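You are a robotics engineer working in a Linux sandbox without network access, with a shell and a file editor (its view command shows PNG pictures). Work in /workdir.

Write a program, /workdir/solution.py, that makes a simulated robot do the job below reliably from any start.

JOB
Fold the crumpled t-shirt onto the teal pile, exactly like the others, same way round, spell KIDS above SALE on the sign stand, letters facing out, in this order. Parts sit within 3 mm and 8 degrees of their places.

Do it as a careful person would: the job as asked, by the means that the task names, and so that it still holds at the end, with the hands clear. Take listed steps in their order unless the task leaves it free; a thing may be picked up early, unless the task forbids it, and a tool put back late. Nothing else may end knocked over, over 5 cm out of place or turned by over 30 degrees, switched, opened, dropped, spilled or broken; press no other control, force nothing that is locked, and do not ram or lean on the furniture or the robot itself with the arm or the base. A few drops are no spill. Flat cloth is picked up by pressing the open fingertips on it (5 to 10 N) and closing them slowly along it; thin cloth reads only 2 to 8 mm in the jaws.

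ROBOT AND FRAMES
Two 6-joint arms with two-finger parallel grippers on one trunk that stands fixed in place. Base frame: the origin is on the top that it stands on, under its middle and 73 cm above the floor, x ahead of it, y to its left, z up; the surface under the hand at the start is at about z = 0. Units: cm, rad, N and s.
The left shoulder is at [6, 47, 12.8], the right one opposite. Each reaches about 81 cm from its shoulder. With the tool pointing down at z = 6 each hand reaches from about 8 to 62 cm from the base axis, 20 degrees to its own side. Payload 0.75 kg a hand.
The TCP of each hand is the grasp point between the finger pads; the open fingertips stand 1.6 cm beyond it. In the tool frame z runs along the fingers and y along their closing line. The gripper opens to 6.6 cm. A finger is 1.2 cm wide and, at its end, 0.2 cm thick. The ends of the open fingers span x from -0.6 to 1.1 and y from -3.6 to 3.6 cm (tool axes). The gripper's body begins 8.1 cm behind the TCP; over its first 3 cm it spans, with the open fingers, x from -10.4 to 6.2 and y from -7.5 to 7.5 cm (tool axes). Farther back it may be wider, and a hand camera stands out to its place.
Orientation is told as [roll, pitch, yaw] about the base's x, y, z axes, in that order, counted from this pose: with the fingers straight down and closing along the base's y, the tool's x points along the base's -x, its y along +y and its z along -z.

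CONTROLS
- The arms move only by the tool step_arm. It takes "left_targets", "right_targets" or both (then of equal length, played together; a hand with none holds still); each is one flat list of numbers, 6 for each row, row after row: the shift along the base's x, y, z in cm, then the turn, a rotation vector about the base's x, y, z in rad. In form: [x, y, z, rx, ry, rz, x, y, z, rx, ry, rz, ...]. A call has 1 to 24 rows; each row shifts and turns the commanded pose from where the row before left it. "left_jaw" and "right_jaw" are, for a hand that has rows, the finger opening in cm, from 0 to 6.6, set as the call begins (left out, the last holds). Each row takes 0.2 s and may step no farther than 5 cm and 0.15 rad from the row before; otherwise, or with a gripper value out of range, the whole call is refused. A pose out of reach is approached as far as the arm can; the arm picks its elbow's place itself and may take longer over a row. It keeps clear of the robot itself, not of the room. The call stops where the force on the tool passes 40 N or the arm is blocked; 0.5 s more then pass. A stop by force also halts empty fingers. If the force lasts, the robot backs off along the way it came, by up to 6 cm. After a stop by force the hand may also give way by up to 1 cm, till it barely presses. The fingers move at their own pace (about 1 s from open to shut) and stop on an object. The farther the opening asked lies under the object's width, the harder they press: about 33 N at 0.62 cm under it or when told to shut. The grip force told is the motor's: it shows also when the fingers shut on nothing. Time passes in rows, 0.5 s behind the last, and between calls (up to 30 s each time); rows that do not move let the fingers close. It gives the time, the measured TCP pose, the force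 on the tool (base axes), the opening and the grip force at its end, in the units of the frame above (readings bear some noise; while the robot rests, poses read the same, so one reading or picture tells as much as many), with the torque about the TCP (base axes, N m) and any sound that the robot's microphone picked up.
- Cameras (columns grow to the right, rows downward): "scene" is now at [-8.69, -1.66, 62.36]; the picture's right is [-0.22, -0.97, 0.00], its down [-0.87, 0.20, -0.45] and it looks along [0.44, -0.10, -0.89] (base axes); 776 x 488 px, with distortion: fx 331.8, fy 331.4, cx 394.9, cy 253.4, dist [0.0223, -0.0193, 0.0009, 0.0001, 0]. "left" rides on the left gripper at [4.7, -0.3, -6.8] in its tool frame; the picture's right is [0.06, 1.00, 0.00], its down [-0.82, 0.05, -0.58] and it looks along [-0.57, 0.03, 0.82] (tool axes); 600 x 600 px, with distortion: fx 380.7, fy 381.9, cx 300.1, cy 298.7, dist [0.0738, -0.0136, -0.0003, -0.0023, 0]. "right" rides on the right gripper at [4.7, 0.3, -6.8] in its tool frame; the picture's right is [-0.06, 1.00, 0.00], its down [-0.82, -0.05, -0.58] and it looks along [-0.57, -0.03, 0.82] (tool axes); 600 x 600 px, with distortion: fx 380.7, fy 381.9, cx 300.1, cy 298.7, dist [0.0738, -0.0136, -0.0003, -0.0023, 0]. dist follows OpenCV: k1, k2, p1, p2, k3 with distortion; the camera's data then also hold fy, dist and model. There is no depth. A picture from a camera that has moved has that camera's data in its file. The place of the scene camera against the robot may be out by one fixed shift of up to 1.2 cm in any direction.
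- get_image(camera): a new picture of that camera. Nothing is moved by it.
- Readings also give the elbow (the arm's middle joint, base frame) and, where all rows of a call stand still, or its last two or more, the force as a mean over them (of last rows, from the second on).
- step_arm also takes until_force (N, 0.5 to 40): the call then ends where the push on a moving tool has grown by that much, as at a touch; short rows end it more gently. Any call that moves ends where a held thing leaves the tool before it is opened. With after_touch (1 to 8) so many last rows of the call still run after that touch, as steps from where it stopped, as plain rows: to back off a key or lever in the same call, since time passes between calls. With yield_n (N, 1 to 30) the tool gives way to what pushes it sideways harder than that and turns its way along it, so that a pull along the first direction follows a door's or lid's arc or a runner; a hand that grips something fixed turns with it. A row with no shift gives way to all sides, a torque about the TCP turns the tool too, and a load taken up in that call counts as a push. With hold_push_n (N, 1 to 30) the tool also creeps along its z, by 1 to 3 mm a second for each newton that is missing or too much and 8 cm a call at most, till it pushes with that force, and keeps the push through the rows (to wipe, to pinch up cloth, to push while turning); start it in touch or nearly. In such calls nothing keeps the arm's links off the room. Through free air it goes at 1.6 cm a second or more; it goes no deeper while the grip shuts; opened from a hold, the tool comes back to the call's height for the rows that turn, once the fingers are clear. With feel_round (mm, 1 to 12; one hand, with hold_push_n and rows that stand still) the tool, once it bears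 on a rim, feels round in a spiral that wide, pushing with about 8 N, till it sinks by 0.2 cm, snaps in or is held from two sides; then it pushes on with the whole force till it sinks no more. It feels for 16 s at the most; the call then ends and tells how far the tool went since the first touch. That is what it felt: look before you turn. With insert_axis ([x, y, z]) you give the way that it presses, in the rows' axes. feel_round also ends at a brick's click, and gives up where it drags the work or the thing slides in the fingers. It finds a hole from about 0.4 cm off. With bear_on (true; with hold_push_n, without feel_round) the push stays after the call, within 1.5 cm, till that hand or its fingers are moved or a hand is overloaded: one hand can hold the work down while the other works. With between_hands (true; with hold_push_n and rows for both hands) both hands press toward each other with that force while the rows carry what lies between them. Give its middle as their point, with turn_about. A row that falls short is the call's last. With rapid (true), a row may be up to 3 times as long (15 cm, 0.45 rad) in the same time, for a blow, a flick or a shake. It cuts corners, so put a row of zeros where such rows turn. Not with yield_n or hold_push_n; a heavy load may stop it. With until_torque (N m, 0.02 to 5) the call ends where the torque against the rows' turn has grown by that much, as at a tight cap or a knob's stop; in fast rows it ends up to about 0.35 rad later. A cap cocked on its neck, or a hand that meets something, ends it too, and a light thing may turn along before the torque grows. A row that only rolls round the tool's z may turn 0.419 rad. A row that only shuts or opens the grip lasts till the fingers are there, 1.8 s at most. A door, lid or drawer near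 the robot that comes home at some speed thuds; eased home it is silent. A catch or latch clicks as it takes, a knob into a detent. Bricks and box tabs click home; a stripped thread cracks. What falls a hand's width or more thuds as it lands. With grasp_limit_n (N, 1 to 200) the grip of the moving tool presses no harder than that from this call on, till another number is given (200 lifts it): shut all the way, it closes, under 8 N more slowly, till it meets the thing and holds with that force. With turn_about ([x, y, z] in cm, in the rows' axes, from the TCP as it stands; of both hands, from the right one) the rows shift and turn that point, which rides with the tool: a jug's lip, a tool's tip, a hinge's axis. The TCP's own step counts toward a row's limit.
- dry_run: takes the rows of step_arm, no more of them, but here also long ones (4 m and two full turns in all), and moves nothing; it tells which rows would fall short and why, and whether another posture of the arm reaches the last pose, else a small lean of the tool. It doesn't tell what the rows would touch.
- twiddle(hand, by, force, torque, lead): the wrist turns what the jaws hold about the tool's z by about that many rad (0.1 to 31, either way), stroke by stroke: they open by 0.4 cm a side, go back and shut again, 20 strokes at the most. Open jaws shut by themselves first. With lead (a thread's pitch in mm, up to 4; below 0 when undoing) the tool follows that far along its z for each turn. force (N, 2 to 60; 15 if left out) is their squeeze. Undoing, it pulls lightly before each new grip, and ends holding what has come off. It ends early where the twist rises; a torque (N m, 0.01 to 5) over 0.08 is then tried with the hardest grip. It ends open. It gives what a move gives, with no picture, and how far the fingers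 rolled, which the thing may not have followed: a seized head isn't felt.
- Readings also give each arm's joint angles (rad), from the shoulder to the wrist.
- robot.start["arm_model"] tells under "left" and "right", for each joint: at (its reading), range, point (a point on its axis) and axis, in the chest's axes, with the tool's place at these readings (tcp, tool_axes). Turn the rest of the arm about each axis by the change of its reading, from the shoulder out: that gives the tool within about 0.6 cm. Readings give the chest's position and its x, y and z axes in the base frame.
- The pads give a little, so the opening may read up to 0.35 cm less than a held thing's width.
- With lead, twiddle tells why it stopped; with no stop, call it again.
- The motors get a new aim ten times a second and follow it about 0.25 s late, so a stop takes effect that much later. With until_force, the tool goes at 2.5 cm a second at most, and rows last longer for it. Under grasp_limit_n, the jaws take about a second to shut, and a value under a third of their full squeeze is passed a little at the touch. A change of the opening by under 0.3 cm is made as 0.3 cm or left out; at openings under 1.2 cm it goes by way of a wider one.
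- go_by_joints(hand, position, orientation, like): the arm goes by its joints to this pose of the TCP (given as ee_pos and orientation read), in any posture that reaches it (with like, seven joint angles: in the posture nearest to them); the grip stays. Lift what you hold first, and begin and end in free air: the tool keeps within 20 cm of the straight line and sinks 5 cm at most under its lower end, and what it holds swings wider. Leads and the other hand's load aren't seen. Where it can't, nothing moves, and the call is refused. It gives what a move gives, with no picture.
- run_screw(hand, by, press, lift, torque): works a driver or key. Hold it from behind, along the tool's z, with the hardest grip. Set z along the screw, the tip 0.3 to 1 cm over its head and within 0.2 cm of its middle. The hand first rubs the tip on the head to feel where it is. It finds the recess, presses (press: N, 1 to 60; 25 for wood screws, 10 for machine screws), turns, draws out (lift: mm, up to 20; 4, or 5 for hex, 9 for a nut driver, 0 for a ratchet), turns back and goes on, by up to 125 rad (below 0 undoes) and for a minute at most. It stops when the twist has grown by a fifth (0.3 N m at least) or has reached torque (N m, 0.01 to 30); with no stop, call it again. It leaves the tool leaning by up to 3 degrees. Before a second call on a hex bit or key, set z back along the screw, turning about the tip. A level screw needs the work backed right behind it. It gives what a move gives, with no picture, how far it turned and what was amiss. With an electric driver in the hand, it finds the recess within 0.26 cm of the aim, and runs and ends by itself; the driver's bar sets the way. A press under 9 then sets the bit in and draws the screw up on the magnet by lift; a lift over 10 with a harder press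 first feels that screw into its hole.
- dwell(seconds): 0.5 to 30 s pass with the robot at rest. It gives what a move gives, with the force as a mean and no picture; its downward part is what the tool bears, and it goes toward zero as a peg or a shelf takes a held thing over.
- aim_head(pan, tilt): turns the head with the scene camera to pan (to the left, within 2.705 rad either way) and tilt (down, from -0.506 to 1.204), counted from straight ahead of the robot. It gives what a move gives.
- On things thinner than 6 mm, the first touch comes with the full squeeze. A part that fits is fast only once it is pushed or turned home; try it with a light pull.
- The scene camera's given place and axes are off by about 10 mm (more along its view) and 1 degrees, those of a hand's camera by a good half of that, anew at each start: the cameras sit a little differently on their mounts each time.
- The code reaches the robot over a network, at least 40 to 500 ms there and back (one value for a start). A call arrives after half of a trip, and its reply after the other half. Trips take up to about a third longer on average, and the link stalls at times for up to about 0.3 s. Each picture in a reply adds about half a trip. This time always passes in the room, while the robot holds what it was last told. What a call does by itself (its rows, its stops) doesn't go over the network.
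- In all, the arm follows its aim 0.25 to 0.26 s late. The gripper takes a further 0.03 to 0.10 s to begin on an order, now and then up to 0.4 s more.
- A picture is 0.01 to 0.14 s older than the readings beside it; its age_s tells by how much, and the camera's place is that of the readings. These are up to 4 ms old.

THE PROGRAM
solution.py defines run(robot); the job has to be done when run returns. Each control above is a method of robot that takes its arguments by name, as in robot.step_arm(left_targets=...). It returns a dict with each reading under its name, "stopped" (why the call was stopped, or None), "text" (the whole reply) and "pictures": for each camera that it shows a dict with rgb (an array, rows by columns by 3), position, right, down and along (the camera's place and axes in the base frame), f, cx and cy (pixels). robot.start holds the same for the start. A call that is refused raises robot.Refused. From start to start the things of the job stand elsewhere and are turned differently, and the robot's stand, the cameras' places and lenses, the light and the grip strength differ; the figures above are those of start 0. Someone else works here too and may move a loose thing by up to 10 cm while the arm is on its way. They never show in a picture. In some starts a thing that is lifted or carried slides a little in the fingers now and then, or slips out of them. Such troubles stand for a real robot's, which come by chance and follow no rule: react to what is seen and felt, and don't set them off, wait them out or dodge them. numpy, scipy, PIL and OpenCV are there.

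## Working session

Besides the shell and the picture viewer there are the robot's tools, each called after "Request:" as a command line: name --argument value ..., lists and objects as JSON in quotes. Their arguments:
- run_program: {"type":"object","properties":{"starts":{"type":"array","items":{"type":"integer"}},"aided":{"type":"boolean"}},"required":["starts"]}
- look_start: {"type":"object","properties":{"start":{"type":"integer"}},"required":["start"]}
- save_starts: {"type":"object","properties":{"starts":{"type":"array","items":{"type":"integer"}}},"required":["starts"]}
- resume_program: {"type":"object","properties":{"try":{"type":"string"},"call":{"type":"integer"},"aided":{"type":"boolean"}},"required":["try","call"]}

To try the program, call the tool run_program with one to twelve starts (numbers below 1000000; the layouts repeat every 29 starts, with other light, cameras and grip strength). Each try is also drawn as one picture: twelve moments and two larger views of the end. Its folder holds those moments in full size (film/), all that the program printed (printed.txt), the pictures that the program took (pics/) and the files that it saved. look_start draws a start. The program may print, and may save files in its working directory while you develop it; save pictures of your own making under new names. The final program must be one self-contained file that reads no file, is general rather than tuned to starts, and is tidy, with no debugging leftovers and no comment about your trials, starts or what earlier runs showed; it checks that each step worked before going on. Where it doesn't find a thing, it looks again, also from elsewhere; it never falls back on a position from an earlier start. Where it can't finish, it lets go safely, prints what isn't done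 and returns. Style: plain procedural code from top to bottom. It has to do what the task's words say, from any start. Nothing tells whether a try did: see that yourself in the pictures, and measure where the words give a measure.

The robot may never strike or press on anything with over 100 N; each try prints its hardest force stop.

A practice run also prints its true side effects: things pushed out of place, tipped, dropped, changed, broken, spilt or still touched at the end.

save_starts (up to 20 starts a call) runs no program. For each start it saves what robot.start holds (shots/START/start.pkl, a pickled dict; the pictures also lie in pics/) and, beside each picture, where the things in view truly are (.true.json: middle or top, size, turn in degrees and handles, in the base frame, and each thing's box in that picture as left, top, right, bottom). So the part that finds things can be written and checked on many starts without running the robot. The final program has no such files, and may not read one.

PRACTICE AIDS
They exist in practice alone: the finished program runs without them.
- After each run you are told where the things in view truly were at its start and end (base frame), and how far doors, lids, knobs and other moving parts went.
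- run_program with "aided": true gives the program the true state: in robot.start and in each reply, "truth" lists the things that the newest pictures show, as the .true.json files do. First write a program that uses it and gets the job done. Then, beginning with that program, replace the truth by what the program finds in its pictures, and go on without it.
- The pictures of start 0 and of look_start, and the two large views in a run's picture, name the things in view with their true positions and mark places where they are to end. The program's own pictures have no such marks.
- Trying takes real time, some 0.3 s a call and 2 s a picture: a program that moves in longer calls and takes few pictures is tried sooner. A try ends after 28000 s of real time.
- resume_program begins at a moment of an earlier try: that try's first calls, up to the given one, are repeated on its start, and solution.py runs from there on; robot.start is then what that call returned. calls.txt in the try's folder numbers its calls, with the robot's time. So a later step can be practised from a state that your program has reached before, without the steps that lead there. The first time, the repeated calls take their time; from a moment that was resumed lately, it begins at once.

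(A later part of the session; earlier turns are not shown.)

```bash
cd /workdir && ls . src dev tmp | head -120 && wc -l src/* dev/* && cat build.sh && cat src/a_motion.py
```

```text
.:
__pycache__
build.sh
dev
pics
runs
shots
solution.py
src
start0
tmp

dev:
e1.py
e10.py
e11.py
e12.py
e13.py
e14.py
e15.py
e16.py
e17.py
e18.py
e19.py
e2.py
e20.py
e21.py
e22.py
e3.py
e4.py
e5.py
e6.py
e7.py
e8.py
e9.py
g1.py
lib0.py
lib1.py
lib2.py
r1.py
shim.py

src:
a_motion.py
b_see.py
c_things.py
d_stand.py
e_spread.py
f_fold.py

tmp:
cl.py
common.py
dev.py
fake.py
fit0.py
fit1.py
fits.pkl
m.png
m0.png
m1.png
m2.png
m3.png
m4.png
show.py
t.py
t2.py
top.py
tops.py
tops2.py
  218 src/a_motion.py
  134 src/b_see.py
  153 src/c_things.py
   59 src/d_stand.py
  260 src/e_spread.py
  131 src/f_fold.py
   33 dev/e1.py
   17 dev/e10.py
   11 dev/e11.py
   23 dev/e12.py
   46 dev/e13.py
   36 dev/e14.py
   26 dev/e15.py
   25 dev/e16.py
   31 dev/e17.py
   18 dev/e18.py
   19 dev/e19.py
   42 dev/e2.py
   28 dev/e20.py
   25 dev/e21.py
   29 dev/e22.py
   21 dev/e3.py
   19 dev/e4.py
   17 dev/e5.py
   31 dev/e6.py
   17 dev/e7.py
   13 dev/e8.py
   25 dev/e9.py
   41 dev/g1.py
  123 dev/lib0.py
  113 dev/lib1.py
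  198 dev/lib2.py
   26 dev/r1.py
   32 dev/shim.py
 2040 total
#!/bin/sh
# usage: build.sh [dev script]
cd /workdir
if [ -n "$1" ]; then cat src/[a-y]_*.py dev/shim.py dev/$1.py > solution.py; else cat src/*.py | grep -v '#dbg' > solution.py; fi
python -m py_compile solution.py
import itertools
import re
import cv2
import numpy as np
from scipy.ndimage import binary_fill_holes, gaussian_filter1d
from scipy.optimize import least_squares, minimize
from scipy.spatial.transform import Rotation as Rot

# Lengths are in cm and angles in rad. A pose is (x, y, z, roll, lean x, lean y): the roll about
# a thing's own z, and the way in which its underside leans from straight down. A hand's fingers
# point along its own -z and close along its y, and its camera rides on its -x side.
LEFT, RIGHT = HANDS = ('left', 'right')
SIDE = {LEFT: 1, RIGHT: -1}
OTHER = {LEFT: RIGHT, RIGHT: LEFT}
SHOULDER = {h: np.array([6., 47. * SIDE[h], 12.8]) for h in HANDS}
PI = np.pi
OPEN = 6.6
S = {}


class Trouble(Exception):
    """A step has not worked."""


# ---------------------------------------------------------------- geometry

def wrap(angle, period=2 * PI):
    return (angle + period / 2) % period - period / 2


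def unit(angle):
    return np.array([np.cos(angle), np.sin(angle)])


def bearing(v):
    return np.arctan2(v[1], v[0])


def turned(points, angle):
    return np.asarray(points, float) @ np.array([unit(angle), unit(angle + PI / 2)])


def norm(v):
    return np.linalg.norm(v, axis=-1)


def attitude(pose):
    return Rot.from_rotvec([pose[5], -pose[4], 0]) * Rot.from_euler('z', pose[3])


def pose_of(point, turn, near):
    down = turn.apply([0, 0, -1])
    lean = unit(bearing(down)) * np.arccos(np.clip(-down[2], -1, 1))
    roll = (attitude([0, 0, 0, 0, *lean]).inv() * turn).as_rotvec()[2]
    return np.r_[point, near + wrap(roll - near), lean]


def upright(x, y, z, roll):
    return np.array([x, y, z, roll, 0, 0], float)


def placed(points, pose):
    """Points of a thing's own frame, in the base frame."""
    return np.asarray(points, float) @ attitude(pose).as_matrix().T + pose[:3]


def local(points, pose):
    return (np.asarray(points, float) - pose[:3]) @ attitude(pose).as_matrix()


def shifted(pose, point, roll=0):
    return np.r_[placed(point, pose), pose[3] + roll, pose[4:]]


# ---------------------------------------------------------------- moving the arms

def azimuth(hand, point):
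    return bearing(np.asarray(point[:2]) - SHOULDER[hand][:2])


def roll_for(hand, point, closing):
    """The roll nearest to the arm's own at which the fingers close along a bearing."""
    return azimuth(hand, point) + wrap(closing - PI / 2 - azimuth(hand, point), PI)


def measured(hand):
    point = S['reading'][hand + '_ee_pos']
    near = S['aim'][hand][3] if hand in S['aim'] else azimuth(hand, point)
    return pose_of(point, Rot.from_euler('xyz', S['reading'][hand + '_orientation']), near)


def width(hand):
    return S['reading'][hand + '_width']


def pointing(lean):
    angle = norm(lean)[..., None]
    return np.concatenate([lean * np.sinc(angle / PI), -np.cos(angle)], -1)


def within_reach(hand, point, leans):
    """Which leans the arm can take at a point, clear of the trunk and with its elbow kept in."""
    fingers = pointing(leans)
    wrist = point - 20 * fingers - SHOULDER[hand]
    span, way = norm(wrist), np.arctan2(wrist[:, 1], wrist[:, 0])
    slope = np.arcsin(wrist[:, 2] / span) + np.arccos(np.minimum((span ** 2 + 30.6 ** 2 - 30 ** 2) / (61.2 * span), 1))
    elbow = 30.6 * np.c_[np.cos(slope) * np.cos(way), np.cos(slope) * np.sin(way), np.sin(slope)]
    forearm = (wrist - elbow) / 30
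    under = np.cross(np.c_[-np.sin(way), np.cos(way), 0 * way], forearm)
    return ((span > 14) & (span < np.interp(point[2], (10, 45), (58.5, 54))) & (wrist[:, 0] > 1.8 + .235 * abs(wrist[:, 1]))
            & (slope > .2) & (elbow[:, 1] + SHOULDER[hand][1] > min(-49, point[1]))
            & ((forearm * fingers).sum(1) > np.cos(2.11)) & ((under * fingers).sum(1) > .1))


def reachable(hand, pose):
    """The pose with the nearest lean that the arm can take."""
    if within_reach(hand, pose[:3], pose[None, 4:])[0]:
        return pose
    lean = pose[4:]
    for span in (2.2, .2, .03):
        leans = lean + np.mgrid[-1:1:61j, -1:1:61j].reshape(2, -1).T * span
        leans = leans[within_reach(hand, pose[:3], leans)]
        if len(leans):
            lean = leans[norm(leans - pose[4:]).argmin()]
    return np.r_[pose[:4], lean]


def tip_at(hand, pose):
    """The pose that brings the fingertips, rather than the TCP, to a place."""
    pose = np.array(pose, float)
    return np.r_[pose[:3] - 1.6 * pointing(reachable(hand, pose)[4:]), pose[3:]]


def fingertip(hand):
    return placed([0, 0, -1.6], measured(hand))


def rows_of(track):
    axes = Rot.concatenate([attitude(pose) for pose in track])
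    return np.c_[np.diff(track[:, :3], axis=0), (axes[1:] * axes[:-1].inv()).as_rotvec()]


def plan(ways, step):
    """Cuts each hand's way into poses one row apart, the hands keeping in time."""
    tracks = {h: S['aim'][h][None] for h in ways}
    for goals in zip(*ways.values()):
        legs = {}
        for h, goal in zip(ways, goals):
            start = tracks[h][-1]
            end = reachable(h, np.r_[goal, [start[3], 0, 0][len(goal) - 3:]].astype(float))
            legs[h] = np.linspace(start, end, 2 + int(max(norm(end[:3] - start[:3]) / 4, norm(end[3:] - start[3:]) / .3)))
        marks = np.linspace(0, 1, max(len(leg) for leg in legs.values()))
        for h, leg in legs.items():
            legs[h] = np.array([reachable(h, p) if 0 < m < 1 else p for m, p in zip(marks, np.linspace(leg[0], leg[-1], len(marks)))])
        effort = [np.maximum(norm(d[:, :3]) / step, (abs(d[:, 3]) ** 2 + norm(d[:, 4:]) ** 2) ** .5 / .135)
                  for d in (np.diff(leg, axis=0) for leg in legs.values())]
        clock = np.r_[0, np.cumsum(np.max(effort, 0) + 1e-6)]
        for count in range(int(np.ceil(clock[-1] - .001)) or 1, 400):
            ticks = np.linspace(0, clock[-1], count + 1)
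            cut = {h: np.array([np.interp(ticks, clock, column) for column in leg.T]).T for h, leg in legs.items()}
            if all(norm(rows_of(c)[:, 3:]).max() < .149 for c in cut.values()):
                break
        tracks = {h: np.r_[tracks[h], cut[h][1:]] for h in ways}
    return tracks


def send(rows, jaw=None, **options):
    for h in rows:
        options[h + '_targets'] = [float(v) for v in np.ravel(rows[h])]
        if jaw is not None:
            options[h + '_jaw'] = jaw
    S['reading'] = S['robot'].step_arm(**options)
    return S['reading']


def follow(ways, step=4.5, jaw=None, detours=5, **options):
    """Takes the hands through their poses. False where they were stopped or fell short."""
    tracks = plan(ways, step)
    last = len(next(iter(tracks.values()))) - 1
    for first in range(0, last, 24):
        reply = send({h: rows_of(tracks[h][first:first + 25]) for h in ways}, jaw, **options)
        short = re.search(r'as far as the arm can: row (\d+)', reply['text'])
        if reply['stopped'] or short:
            S['aim'].update({h: measured(h) for h in ways})
            done = first + int(short[1]) if short else last
            if reply['stopped'] or done >= last or not detours:
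                return False
            rest = {h: tracks[h][min(done + 2, last):] for h in ways}
            return follow(rest, 4.99, jaw, detours - 1, **options)
    S['aim'].update({h: tracks[h][-1] for h in ways})
    return True


def move(hand, *poses, **options):
    return follow({hand: poses}, **options)


def hold(hands, rows=1, jaw=None, **options):
    return send({h: np.zeros((rows, 6)) for h in hands}, jaw, **options)


def settle(hands, within=.3, tries=2):
    """Makes up for the sag and the friction of the joints."""
    for _ in range(tries):
        miss = {h: np.clip(S['aim'][h][:3] - measured(h)[:3], -2.5, 2.5) for h in hands}
        if max(norm(m) for m in miss.values()) > within:
            send({h: np.r_[miss[h], 0, 0, 0] for h in hands})


def rise(hands, height, **options):
    return follow({h: [S['aim'][h] + [0, 0, max(0, height - S['aim'][h][2]), 0, 0, 0]] for h in hands}, **options)


def park(hands=HANDS):
    """Takes the hands out of the head camera's view of the table."""
    if min(S['aim'][h][2] for h in hands) < 15:
        rise(hands, 16)
    follow({h: [(24, 44 * SIDE[h], 32, 0)] for h in hands})
```

```bash
cd /workdir && cat src/b_see.py src/c_things.py src/d_stand.py
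```

```text
# ---------------------------------------------------------------- pictures

def look(camera):
    view = dict(S['robot'].get_image(camera=camera)['pictures'][camera])
    view['at'] = np.array(view['position'], float)
    view['axes'] = np.array([view['right'], view['down'], view['along']], float)
    return corrected(view, S['fix'].get(camera, np.zeros(6)))


def corrected(view, fix):
    """The view with its camera shifted and turned, both in the camera's own axes."""
    return dict(view, at=view['at'] + fix[:3] @ view['axes'], axes=Rot.from_rotvec(fix[3:]).as_matrix() @ view['axes'])


def project(view, points):
    local = (np.asarray(points, float) - view['at']) @ view['axes'].T
    x, y = (local[..., i] / np.maximum(local[..., 2], .1) for i in (0, 1))
    k1, k2, p1, p2, _ = view.get('dist', np.zeros(5))
    r2 = np.minimum(x * x + y * y, 2.5)
    radial = 1 + k1 * r2 + k2 * r2 * r2
    u = x * radial + 2 * p1 * x * y + p2 * (r2 + 2 * x * x)
    v = y * radial + p1 * (r2 + 2 * y * y) + 2 * p2 * x * y
    return np.stack([view['f'] * u + view['cx'], view.get('fy', view['f']) * v + view['cy']], -1)


def level_grid(xs, ys, z, cell):
    x, y = np.meshgrid(np.arange(*xs, cell), np.arange(*ys, cell), indexing='ij')
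    return np.stack([x, y, np.full_like(x, z)], -1)


def sample(view, grid, image=None):
    """What the picture shows at a grid of points."""
    pixels = project(view, grid).astype(np.float32)
    image = np.asarray(view['rgb'] if image is None else image, np.float32)
    return cv2.remap(image, pixels[..., 0], pixels[..., 1], cv2.INTER_LINEAR)


def tinted(view, grid=None):
    """Red, green and blue as shares of the table's own, in the picture or at a grid of points."""
    rgb = np.asarray(view['rgb'], np.float32) if grid is None else sample(view, grid)
    return np.moveaxis(rgb / S['table'], -1, 0)


def blobs(mask, least=1):
    """The connected parts of a mask, the largest first."""
    count, labels, stats, _ = cv2.connectedComponentsWithStats(mask.astype(np.uint8))
    return [labels == i for i in 1 + np.argsort(-stats[1:, 4]) if stats[i, 4] >= least]


def corners(box):
    return np.array(list(itertools.product(*box)), float)


def cover(view, shapes, margin=0):
    """The part of the picture that some convex shapes take up, each given by its corners."""
    mask = np.zeros(view['rgb'].shape[:2], np.uint8)
    for shape in shapes:
        cv2.fillConvexPoly(mask, cv2.convexHull(project(view, shape).astype(np.int32)), 1)
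    return cv2.dilate(mask, np.ones((2 * margin + 1,) * 2)) > 0


def finger_shapes(hand):
    gap = width(hand) / 2
    finger = np.r_[corners([(-.5, .5), (gap, gap + .2), (-1.6,)]), corners([(-2.5, 4), (gap, gap + 3), (4,)])]
    return [placed(finger * [1, side, 1], measured(hand)) for side in (1, -1)]


# ---------------------------------------------------------------- setting the cameras right

def camera_fix(view, marks, doubt, noise):
    """The shift and turn of a camera that bring known points onto their pixels."""
    def misses(fix):
        seen = project(corrected(view, fix), [point for point, _ in marks]) - [pixel for _, pixel in marks]
        return np.r_[seen.ravel() / noise, fix / doubt]
    return least_squares(misses, np.zeros(6), loss='soft_l1', f_scale=1.5).x


def fingertip_mark(view, empty, pose):
    """Where the tip of a shut hand shows to the head, found against a picture without the hand."""
    tip = placed([0, 0, -1.6], pose)
    guess = project(view, tip)
    ahead = guess - project(view, pose[:3])
    green, before = tinted(view)[1], tinted(empty)[1]
    spots = np.argwhere(cv2.blur(1. * ((green < .62 * before) & (green < .5)), (2, 2)) > .7)[:, ::-1] - .5
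    spots = spots[norm(spots - guess) < 28]
    if len(spots) < 20:
        return None
    ahead = ahead / norm(ahead)
    reach = spots @ ahead
    pixel = spots[reach > reach.max() - 5].mean(0)
    pixel = pixel + (reach.max() + .5 - pixel @ ahead) * ahead
    return (tip, pixel) if norm(pixel - guess) < 22 else None


def own_fingertip_marks(hand, view):
    """Where the corners of the open fingertips show to the hand's own camera, over the bare table."""
    grey = cv2.GaussianBlur(view['rgb'].mean(2), (0, 0), .8)
    marks = []
    for side in (1, -1):
        tip = np.array([0, side * width(hand) / 2, -1.6])
        middle, inward, near = project(view, placed([tip, tip - [0, side, 0], tip - [1, 0, 0]], measured(hand)))
        inward, near = ((p - middle) / norm(p - middle) for p in (inward, near))
        left, top = middle.astype(int) - 60
        patch = grey[top:top + 120, left:left + 120]
        spots = np.argwhere(blobs(patch < np.percentile(patch, [2, 70]).mean())[0])[:, ::-1] + [left, top]
        for x, way in ((-.5, near + .9 * inward), (.5, inward - .2 * near)):
            reach = spots @ way
            marks.append((placed(tip + [x, 0, 0], measured(hand)), spots[reach > reach.max() - .7].mean(0)))
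    return marks


def calibrate():
    """Sets all three cameras right by where they see the fingertips."""
    S['robot'].aim_head(pan=0, tilt=.95)
    park()
    empty = look('scene')
    S['table'] = np.median(sample(empty, level_grid((10, 60), (-20, 20), 0, 1)), (0, 1))
    marks = []
    for x, y, z, back, inward in ((12, 20, 17, .8, .2), (36, 12, 17, 0, .6), (52, 9, 7, 0, .6)):
        for height in sorted({17, z}, reverse=True):
            follow({h: [(x, y * SIDE[h], height, 0, -back, -inward * SIDE[h])] for h in HANDS}, jaw=0)
        view = look('scene')
        marks += filter(None, [fingertip_mark(view, empty, measured(h)) for h in HANDS])
    if len(marks) < 3:
        raise Trouble('the head camera does not see the hands')
    S['fix']['scene'] = camera_fix(empty, marks, [.9, .9, 1.3, .015, .015, .015], 2)
    follow({h: [(50, 12 * SIDE[h], 8, 0)] for h in HANDS}, jaw=OPEN)
    hold(HANDS, 2, OPEN)
    for hand in HANDS:
        view = look(hand)
        S['fix'][hand] = camera_fix(view, own_fingertip_marks(hand, view), [.5, .5, .6, .008, .008, .008], 1)
    park()


# ---------------------------------------------------------------- finding rigid things

# A solid is a list of boxes, each given by its spans in x, y and z. The stand and the blocks
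# face their own +y, and the pile has its collars toward its own +x.
PITCH = 3.2
TIERS = ((-2.8, 4.6), (2.8, .8))
STAND_OUTLINE = [((-6.8, 6.8), (-4.5, 4.5), (0, .8))] + [((-6.8, 6.8), (y - 1.8, y + 1.8), (0, z + .7)) for y, z in TIERS]
STAND = (STAND_OUTLINE[:1] + [((-6.8, 6.8), (-4.5, -1.1), (.8, 4.6))]
         + [((-6.8, 6.8), (y + dy - .25, y + dy + .25), (z, z + .7)) for y, z in TIERS for dy in (-1.55, 1.55)]
         + [((x - .3, x + .3), (y - 1.3, y + 1.3), (z, z + .44)) for y, z in TIERS for x in np.arange(-2, 3) * PITCH])
PILE = [((-11.2, 9.9), (-9.2, 9.2), (0, 4))]
PILE_TOP = 4.2


def fit_outline(view, mask, solid, guess):
    """The pose on the table at which a solid's outline covers a mask best, and how well it does."""
    corner = np.array([columns.min(), rows.min()]) - 30
    patch = np.pad(mask, 30)[rows.min():rows.max() + 61, columns.min():columns.max() + 61]
    shapes = np.array([corners(box) for box in solid])

    def misfit(place):
        drawn = np.zeros(patch.shape, np.uint8)
        for pixels in project(view, placed(shapes, upright(*place[:2], 0, place[2]))):
            cv2.fillConvexPoly(drawn, cv2.convexHull(((pixels - corner) * 16).astype(np.int32)), 255, cv2.LINE_AA, 4)
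        drawn = drawn / 255
        return 1 - drawn[patch].sum() / (patch.sum() + drawn[~patch].sum())

    simplex = np.array(guess) + np.r_[np.zeros((1, 3)), np.diag([1.2, 1.2, .2])]
    best = minimize(misfit, guess, method='Nelder-Mead', options=dict(initial_simplex=simplex, xatol=.02, fatol=.001))
    return upright(*best.x[:2], 0, wrap(best.x[2])), 1 - best.fun


def visible_edges(solid, eye):
    """Points along those edges of a solid that an eye sees, and the edges' directions."""
    low, high = np.moveaxis(np.array(solid, float), -1, 0)
    points, ways = [], []
    for box in solid:
        for a, b in itertools.combinations(corners(box), 2):
            if np.count_nonzero(a - b) == 1:
                count = max(1, int(norm(b - a) / .25))
                points += list(np.linspace(a, b, 2 * count + 1)[1::2])
                ways += count * [(b - a) / norm(b - a)]
    points, ways = np.array(points)[:, None], np.array(ways)[:, None]
    beside = [points + .02 * (i * np.roll(ways, 1, 2) + j * np.roll(ways, 2, 2)) for i in (-1, 1) for j in (-1, 1)]
    sharp = sum(((p > low) & (p < high)).all(2).any(1) for p in beside) % 2 == 1
    enter, leave = np.sort([(bound - points) / (eye - points + 1e-9) for bound in (low + .01, high - .01)], 0)
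    keep = sharp & ~(leave.min(2) > np.maximum(enter.max(2), 0)).any(1)
    return points[keep, 0], ways[keep, 0]


def edge_picture(view, hidden=()):
    """Brightness and tint, left blank where other things stand in front."""
    red, green, blue = np.moveaxis(np.log(view['rgb'].astype(np.float32) + 15), -1, 0)
    picture = np.dstack([cv2.GaussianBlur(green, (0, 0), .9), cv2.GaussianBlur(2 * red - green - blue, (0, 0), 1.3)])
    picture[cover(view, hidden, 5)] = np.nan
    return picture


def fit_edges(view, picture, solid, guess, doubt):
    """The pose near a guess at which a solid's edges lie best on a picture's, and how well they do."""
    points, ways = visible_edges(solid, local(view['at'], guess))
    offsets, each = np.arange(-70., 71), np.arange(len(points))
    change, seeds = np.zeros(6), np.random.default_rng(0).normal(size=(600, 6)) * [1.3, 1.3, 1, 1, 1, 1]
    for blurs in ((4, 4, 3, 3, 2, 2, 1.5), (2, 1.5, 1.5, 1, 1, 1)):
        pose = guess + change * doubt
        pixels = project(view, placed(points, pose))
        along = project(view, placed(points + .1 * ways, pose)) - pixels
        normals = along[:, ::-1] * [1, -1] / norm(along)[:, None]
        slopes = np.transpose([((project(view, placed(points, pose + d / 10)) - pixels) * normals).sum(1) * 10 for d in np.diag(doubt)])
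        lines = (pixels[:, None] + offsets[:, None] * normals[:, None]).astype(np.float32)
        shades = cv2.remap(picture, lines[..., 0], lines[..., 1], cv2.INTER_LINEAR, borderValue=(np.nan,) * 2)
        steps = norm(np.gradient(shades, axis=1))
        crest = (steps > np.roll(steps, 1, 1)) & (steps >= np.roll(steps, -1, 1))
        edges = np.where(crest, steps ** 2 / (steps ** 2 + .03 ** 2), np.where(np.isnan(steps), .08, 0))
        for blur in blurs:
            weights, sums = (gaussian_filter1d(e, blur, axis=1) * blur * 2.5 for e in (edges * crest, edges * crest * offsets))
            spots = np.clip(np.rint(seeds @ slopes.T) + 70, 0, 140).astype(int)
            firmness = weights[each, spots] @ (slopes[:, :, None] * slopes[:, None]).reshape(-1, 36)
            pulls = sums[each, spots] @ slopes - 4 * blur ** 2 * change
            seeds = np.linalg.solve(firmness.reshape(-1, 6, 6) + 4 * blur ** 2 * np.eye(6), pulls[..., None])[..., 0]
        scores = (gaussian_filter1d(edges, 1.5, axis=1) * 3.76)[each, spots].sum(1) - ((seeds + change) ** 2).sum(1)
        change = change + seeds[scores.argmax()]
        seeds = np.random.default_rng(0).normal(size=(200, 6)) * .25
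    seen = ~np.isnan(steps[:, 70])
    return guess + change * doubt, (scores.max() - .3 * (~seen).sum()) / max(seen.sum(), 40)


def table_blobs(view, mask, areas):
    """The parts of a mask that lie over the table and have a fitting size, each with its middle."""
    grid = level_grid((2, 58), (-30, 66), 2.5, .5)
    for blob in map(binary_fill_holes, blobs(cv2.medianBlur(mask.astype(np.uint8), 5), 400)):
        cells = grid[sample(view, grid, blob) > .5]
        if areas[0] < len(cells) / 4 < areas[1]:
            yield blob, cells.mean(0)[:2]


def teal(red, green, blue):
    return (red < .8 * green) & (blue < 1.19 * green) & (blue > .93 * green) & (green > .15)


def see_stand(view):
    red, green, _ = tinted(view)
    fits = [fit_outline(view, blob, STAND_OUTLINE, (*middle, turn))
            for blob, middle in table_blobs(view, (green < .58) & (red > 1.1 * green), (90, 240))
            for turn in np.arange(8) * PI / 4]
    pose, match = max(fits, key=lambda fit: fit[1], default=(None, 0))
    return pose if match > .8 else None


def stand_from_above(hand, guess):
    """The stand's pose as a hand's camera sees it, with all of it in view."""
    view = look(hand)
    picture = edge_picture(view, finger_shapes(hand))
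    fits = [fit_edges(view, picture, STAND, shifted(guess, [x, y, 0]), np.array([.7, .7, .5, .06, .05, .05]))
            for x in (-2.4, 0, 2.4) for y in (-2.4, 0, 2.4)]
    best = max(fits, key=lambda fit: fit[1])[0]
    # The pockets repeat, so the edges also fit one pocket along; there the outline takes in bright table.
    poses = [shifted(best, [x, 0, 0]) for x in (0, -PITCH, PITCH)]
    shades = [picture[cover(view, [placed(corners(box), pose) for box in STAND_OUTLINE]), 0] for pose in poses]
    best = poses[np.argmax([np.nansum(np.nanmedian(shades[0]) + .35 - shade) for shade in shades])]
    return fit_edges(view, picture, STAND, best, np.array([.4, .4, .5, .03, .04, .04]))


def see_pile(view, least_y=30):
    fits = [fit_outline(view, blob, PILE, (*middle, 0))
            for blob, middle in table_blobs(view, teal(*tinted(view)), (380, 750)) if middle[1] > least_y]
    pose, match = max(fits, key=lambda fit: fit[1], default=(None, 0))
    return pose if match > .75 else None


def see_tray(view):
    """The tray's outline on the table."""
    grid = level_grid((8, 58), (-62, 0), 1, .5)
    red, green, blue = tinted(view, grid)
    trays = blobs(cv2.medianBlur(np.uint8((blue > 1.2 * green) & (red < .9 * green) & (green > .15)), 3), 300)
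    return cv2.boxPoints(cv2.minAreaRect(grid[trays[0], :2].astype(np.float32))) if trays else None


def find(see, name):
    """Looks for a thing with the head, if need be with the hands away and the head turned."""
    for pan in (0, 0, .25, -.25):
        if pan:
            S['robot'].aim_head(pan=pan, tilt=.95)
        thing = see(look('scene'))
        if pan:
            S['robot'].aim_head(pan=0, tilt=.95)
        if thing is not None:
            return thing
        park()
    raise Trouble('cannot find ' + name)


# ---------------------------------------------------------------- moving the stand

STAND_GRIP = np.array([0, -2.8, 4.3])
STAND_ASIDE = upright(9.2, 26.5, 0, PI / 2)


def grip_stand(stand, goal):
    """Takes the stand by its upper tier. Gives the hand's roll against the stand."""
    turns = [(half, *(wrap(p[3] + half - azimuth(LEFT, p)) for p in (stand, goal))) for half in (0, PI)]
    half, twist, _ = min(turns, key=lambda turn: max(abs(turn[1]), abs(turn[2])))
    roll = azimuth(LEFT, stand) + twist
    above = shifted(upright(*stand[:3], roll), [-2.5, 0, 18])
    rise([LEFT], 18)
    move(LEFT, above, jaw=5.6)
    stand, match = stand_from_above(LEFT, stand)
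    for attempt in range(5):
        if match < .55:
            raise Trouble('the hand does not see the stand')
        hover = shifted(stand, STAND_GRIP + [0, 0, 4])
        hover[3] = roll + wrap(stand[3] + half - roll)
        if attempt and norm(hover[:2] - measured(LEFT)[:2]) < .25:
            break
        move(LEFT, hover, step=3)
        settle([LEFT], .15)
        view = look(LEFT)
        stand, match = fit_edges(view, edge_picture(view, finger_shapes(LEFT)), STAND, stand, np.array([.7, .7, .4, .03, .02, .02]))
    if not move(LEFT, S['aim'][LEFT] - [0, 0, 4, 0, 0, 0], step=1, until_force=20):
        raise Trouble('the fingers do not go down beside the stand')
    hold([LEFT], 1, 0)
    print('grip', stand, match, width(LEFT)) #dbg
    if abs(width(LEFT) - 3.5) > .4:
        raise Trouble('the stand is not in the grip')
    return half


def carry_stand(goal, by, lift):
    """Sets the stand down at a goal, turning it at a place where there is room."""
    up = np.array([0, 0, lift, 0, 0, 0])
    for _ in range(5):
        stand = find(see_stand, 'the stand')
        if norm((stand - goal)[:2]) < 3.2 and abs(wrap(stand[3] - goal[3])) < .25:
            return stand
        try:
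            half = grip_stand(stand, goal)
            start = S['aim'][LEFT]
            end = np.r_[placed(STAND_GRIP, goal)[:2], start[2:]]
            end[3] = azimuth(LEFT, end) + wrap(goal[3] + half - azimuth(LEFT, end))
            move(LEFT, start + up, np.r_[by, start[2:]] + up, np.r_[by, end[2:]] + up, end + up, step=2.5)
            if width(LEFT) > 2:
                settle([LEFT])
                move(LEFT, np.r_[S['aim'][LEFT][:2], start[2] - .1, S['aim'][LEFT][3:]], step=1.2)
        except Trouble as trouble:
            print(trouble)
        hold([LEFT], 1, 5.6)
        rise([LEFT], 14, step=3)
        park([LEFT])
    raise Trouble('the stand cannot be moved')
```

```bash
cd /workdir && cat src/e_spread.py
```

```text
# ---------------------------------------------------------------- handling cloth

MAT = level_grid((2, 66), (-36, 38), .3, .25)
BODY = 31.3


def shirt_cells():
    """The points of the table that the shirt covers, as the head sees it."""
    view = look('scene')
    pile = cover(view, [placed(corners(PILE[0]) * 1.15, S['pile'])])
    mask = cv2.medianBlur(np.uint8(teal(*tinted(view, MAT)) & (sample(view, MAT, pile) < .5)), 3)
    parts = blobs(cv2.morphologyEx(mask, cv2.MORPH_CLOSE, np.ones((5, 5))), 800)
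    if not parts:
        raise Trouble('the shirt is not in sight')
    return MAT[binary_fill_holes(parts[0]), :2]


def curtain(x, half, heights):
    """An upright grid across the lane, for looking at hanging cloth."""
    return np.roll(level_grid((S['lane'] - half, S['lane'] + half), heights, x, .25), 1, -1)


def print_shows(grid):
    red, green, blue = tinted(look('scene'), grid)
    cloth = binary_fill_holes(cv2.morphologyEx(np.uint8(teal(red, green, blue)), cv2.MORPH_CLOSE, np.ones((5, 5))))
    return np.count_nonzero(cloth & (red > .85 * green) & (green > .25)) > 130


def own_cells(cells, frame):
    return turned(cells - frame[:2], -frame[3])


def outline(own, side, x, reach=1.):
    """How far the cloth stands out to one side, at a place along it."""
    return np.max(side * own[abs(own[:, 0] - x) < reach, 1], initial=0)


def tip_toward(cells, way, size=3.):
    """The middle of the bit of cloth that stands out farthest along a bearing."""
    tip = cells[(cells @ unit(way)).argmax()]
    return cells[norm(cells - tip) < size].mean(0)


def over_spot(hand, spot, height):
    """The pose that points at a spot on the table, leaning only so that both fingertips still touch."""
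    leans = spot[4:] + np.outer(sorted(np.linspace(-.9, .9, 37), key=abs), unit(spot[3]))
    lean = leans[within_reach(hand, spot[:3] + [0, 0, height], leans).argmax()]
    fingers = pointing(lean)
    return np.r_[spot[:3] + fingers * height / fingers[2], spot[3], lean]


def nip(spots, jaw=5.5, slides=None, above=10):
    """Presses the open fingertips on the cloth and closes them along it. True if all hands have hold."""
    hands = list(spots)
    lows = {h: over_spot(h, spots[h], 3.4) for h in hands}
    follow({h: [lows[h] + [0, 0, above - 3.4, 0, 0, 0]] for h in hands}, jaw=jaw)
    follow({h: [lows[h]] for h in hands}, step=2.5)
    if S['reading']['stopped']:
        return False
    settle(hands, tries=1)
    hold(hands, 4, hold_push_n=4)
    slides = {h: np.r_[slides[h] if slides else (0, 0), 0, 0, 0, 0] for h in hands}
    send({h: np.outer([.4, .3, .3, 0, 0], slides[h]) for h in hands}, 0, hold_push_n=4)
    S['aim'].update({h: measured(h) - [0, 0, .5, 0, 0, 0] for h in hands})
    show('nip', *hands) #dbg
    return all(width(h) > .12 for h in hands)


def carry(ways, **options):
    """Moves hands that hold cloth."""
    follow(ways, **options)
    if S['reading']['stopped'] or min(width(h) for h in ways) < .07:
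        raise Trouble('the cloth has slipped')


def let_go(hands, jaw=5.5):
    hold(hands, 1, jaw)
    follow({h: [S['aim'][h] + [0, 0, max(0, 16 - S['aim'][h][2]), 0, 0, 0]] for h in hands})
    park(hands)


def drop():
    """Puts down whatever cloth the hands still hold, and takes them away."""
    for hand in HANDS:
        if .07 < width(hand) < 2 and S['aim'][hand][2] > 12:
            move(hand, (32, S['lane'] + 11 * SIDE[hand], 12, azimuth(hand, (32, 0))))
    let_go(HANDS)


def abreast(points, apart, rolls, inward=0):
    """Ways for both hands' fingertips, side by side, through points given by x and z, or also by y and a turn."""
    ways = {h: [] for h in HANDS}
    for point, (h, roll) in itertools.product(points, zip(HANDS, rolls)):
        x, z, y, turn = (*point, S['lane'], 0)[:4]
        outward = SIDE[h] * unit(PI / 2 + turn)
        at = outward * apart / 2 + (x, y)
        roll = azimuth(h, at) + np.clip(roll + turn - azimuth(h, at), -2.5, 2.5)
        ways[h].append(tip_at(h, (*at, z, roll, *(-inward * outward))))
    return ways


def stretch(x, z, apart, most, rolls):
    """Draws the hands apart till the cloth no longer sags between them. Gives their distance."""
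    for _ in range(3):
        carry(abreast([(x, z)], apart, rolls))
        middle = (fingertip(LEFT) + fingertip(RIGHT)) / 2
        grid = curtain(middle[0], apart / 4, (middle[2] - 20, middle[2]))
        cloth = cv2.medianBlur(np.uint8(teal(*tinted(look('scene'), grid))), 5)
        sag = middle[2] - np.percentile((cloth * grid[..., 2]).max(1), 20)
        slack = min(most, np.hypot(apart, 2 * sag)) - apart
        print('sag', apart, norm(fingertip(LEFT) - fingertip(RIGHT)), sag, slack) #dbg
        apart += slack
        if slack < 1.2:
            break
    return apart


# ---------------------------------------------------------------- spreading the shirt

def take_tip(hand, choose, above=10):
    """Nips the place that is chosen from the shirt's outline."""
    for attempt in range(4):
        spot = choose(shirt_cells(), 3. + attempt)
        if nip({hand: upright(*spot, 0, azimuth(hand, spot) + (0, .6, -.6, 0)[attempt])}, above=above):
            return
        let_go([hand])
    raise Trouble('the cloth cannot be picked up')


def trail(hand):
    """Hangs the shirt from one hand and draws it out. Gives the chooser of the tip that hung lowest."""
    side = SIDE[hand]
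    end = 26 if hand == LEFT else S['lane'] - 25
    carry({hand: [(*S['aim'][hand][:2], 14), (38, 3 * side, 53, -.9 * side), (26, end - 12 * side, 27, -1.1 * side), (18, end, 14, -1.1 * side)]})
    grip = S['aim'][hand][:2]
    return lambda cells, size: tip_toward(cells, bearing(cells[norm(cells - grip).argmax()] - grip), size)


def lay_toward():
    """Hangs the shirt between the hands and draws it onto the table, toward the robot."""
    apart = np.clip(norm(fingertip(LEFT) - fingertip(RIGHT)), 20, 43)
    carry({h: [(*S['aim'][h][:2], 13)] for h in HANDS})
    apart = stretch(40, 40, apart, 45, (0, 0))
    carry(abreast([(54, 40), (49, 30), (20, 2.2)], apart, (0, 0), .5), step=4)


def find_hem(cells):
    """The middle and the outward bearing of the hem, if it lies open."""
    found = []
    for way in np.radians(np.arange(-180, 180, 2)):
        own = turned(cells, -way)
        edge = np.percentile(own[:, 0], 99)
        strip = own[own[:, 0] > edge - 17, 1]
        middle = np.median(strip)
        filled = np.sign(BODY / 2 - abs(strip - middle)).sum() / (16 * 17 * BODY)
        found.append((filled, turned([edge + .3, middle], way), way))
    filled, middle, way = max(found, key=lambda hem: hem[0])
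    print('hem', middle, way, filled) #dbg
    return (middle, way) if filled > .955 else None


def bare_hem():
    """From any heap: gets the shirt by two tips that leave its hem lying open, and lets go."""
    hand = LEFT
    take_tip(hand, lambda cells, size: tip_toward(cells, 2.4, size), above=14)
    for turn in range(4):
        choose = trail(hand)
        keep = turn > 0 and norm(choose(shirt_cells(), 3) - S['aim'][hand][:2]) > 25
        if not keep:
            let_go([hand])
        hand = OTHER[hand]
        take_tip(hand, choose)
        if keep:
            break
    else:
        raise Trouble('the shirt does not hang out')
    changes = []
    while True:
        lay_toward()
        cells = shirt_cells()
        if find_hem(cells) or len(changes) == 5:
            break
        hand = LEFT if tip_toward(cells, 0)[1] > S['lane'] else RIGHT
        hand = OTHER[hand] if changes[-2:] == [hand, hand] else hand
        changes.append(hand)
        let_go([hand])
        take_tip(hand, lambda cells, size: tip_toward(cells[cells[:, 0] > cells[:, 0].max() - 7], .6 * SIDE[hand], size))
    let_go(HANDS)


def lay_by_hem(cells, middle, way, inset):
    """Lifts the shirt by its hem's corners and lays it out on its front. False if it has only been turned toward that."""
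    along = min((way + PI / 2, way - PI / 2), key=lambda a: max(norm(middle + SIDE[h] * 14 * unit(a) - SHOULDER[h][:2]) for h in HANDS))
    ends = cells[norm(cells - middle) < 21]
    spots = {}
    for h in HANDS:
        outward, sideways = unit(way), SIDE[h] * unit(along)
        near = cells[norm(cells - ends[(ends @ (outward + sideways)).argmax()]) < 5]
        spot = outward * (np.percentile(near @ outward, 85) - inset) + sideways * (np.percentile(near @ sideways, 85) - inset)
        spots[h] = upright(*spot, 0, roll_for(h, spot, along))
    if not nip(spots, 4.5):
        raise Trouble('the hem cannot be picked up')
    turn = wrap(along - PI / 2)
    rolls = [spots[h][3] - turn for h in HANDS]
    x, y = middle - 6 * unit(way)
    carry(abreast([(x, 13, y, turn), (36, 31, S['lane'], turn / 2)], 26.5, rolls))
    apart = stretch(34, 45.5, 26.5, 30, rolls) + .7
    if print_shows(curtain(34, 12, (4, 34))):
        carry(abreast([(36, 45, 6, -PI / 4), (36, 42, 12, -PI / 2), (36, 22, 9, -PI / 2), (36, 7, -3, -PI / 2), (36, 1.8, -13, -PI / 2)], apart, rolls))
        let_go(HANDS, 4)
        return False
    carry(abreast([(11, 46)], apart, rolls))
    carry(abreast([(17, 41), (44, 10), (51, 4), (57, 1.6)], apart, rolls), step=4.9)
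    let_go(HANDS, 4)
    return True


def spread_pose(cells, middle, way):
    """The frame, from the neck toward the hem, and the length of a shirt that lies spread; None if it does not."""
    own = own_cells(cells, upright(*middle, 0, way))
    xs = np.arange(-20, -2.)
    sides = np.array([[outline(own, side, x) for x in xs] for side in (1, -1)])
    slope, offset = np.polyfit(xs, (sides[0] - sides[1]) / 2, 1)
    own = turned(own - [0, offset], -slope)
    tips = [tip_toward(own[abs(own[:, 1] - 5.5 * side) < 4.5], PI, 1) for side in (1, -1)]
    hem = np.percentile(own[abs(own[:, 1]) < 12, 0], 99) + .3
    neck, hem = (turned(turned(p, slope) + [0, offset], way) + middle for p in (np.mean(tips, 0) - [.5, 0], [hem, 0]))
    frame, length = upright(*neck, 0, bearing(hem - neck)), norm(hem - neck)
    own = own_cells(cells, frame)
    least = min(outline(own, side, x) for side in (1, -1) for x in np.arange(8, length - 2))
    print('pose', frame[:4], 'length', length, 'least', least, 'tips', *tips) #dbg
    if abs(frame[3]) < .25 and 40.5 < length < 46 and least > 13 and abs(tips[0][0] - tips[1][0]) < 2.5:
        return frame, length


def spread_shirt():
    """Gets the shirt lying flat on its front, with the hem away from the robot."""
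    tries = 0
    for _ in range(20):
        cells = shirt_cells()
        hem = find_hem(cells)
        try:
            if not hem or tries > 3:
                tries = 0
                bare_hem()
                continue
            tries += 1
            if lay_by_hem(cells, *hem, 1 + .2 * tries):
                tries += 1
                cells = shirt_cells()
                hem = find_hem(cells)
                found = hem and not print_shows(MAT) and spread_pose(cells, *hem)
                if found:
                    return found
        except Trouble as trouble:
            print(trouble)
            drop()
    raise Trouble('the shirt cannot be spread')
```

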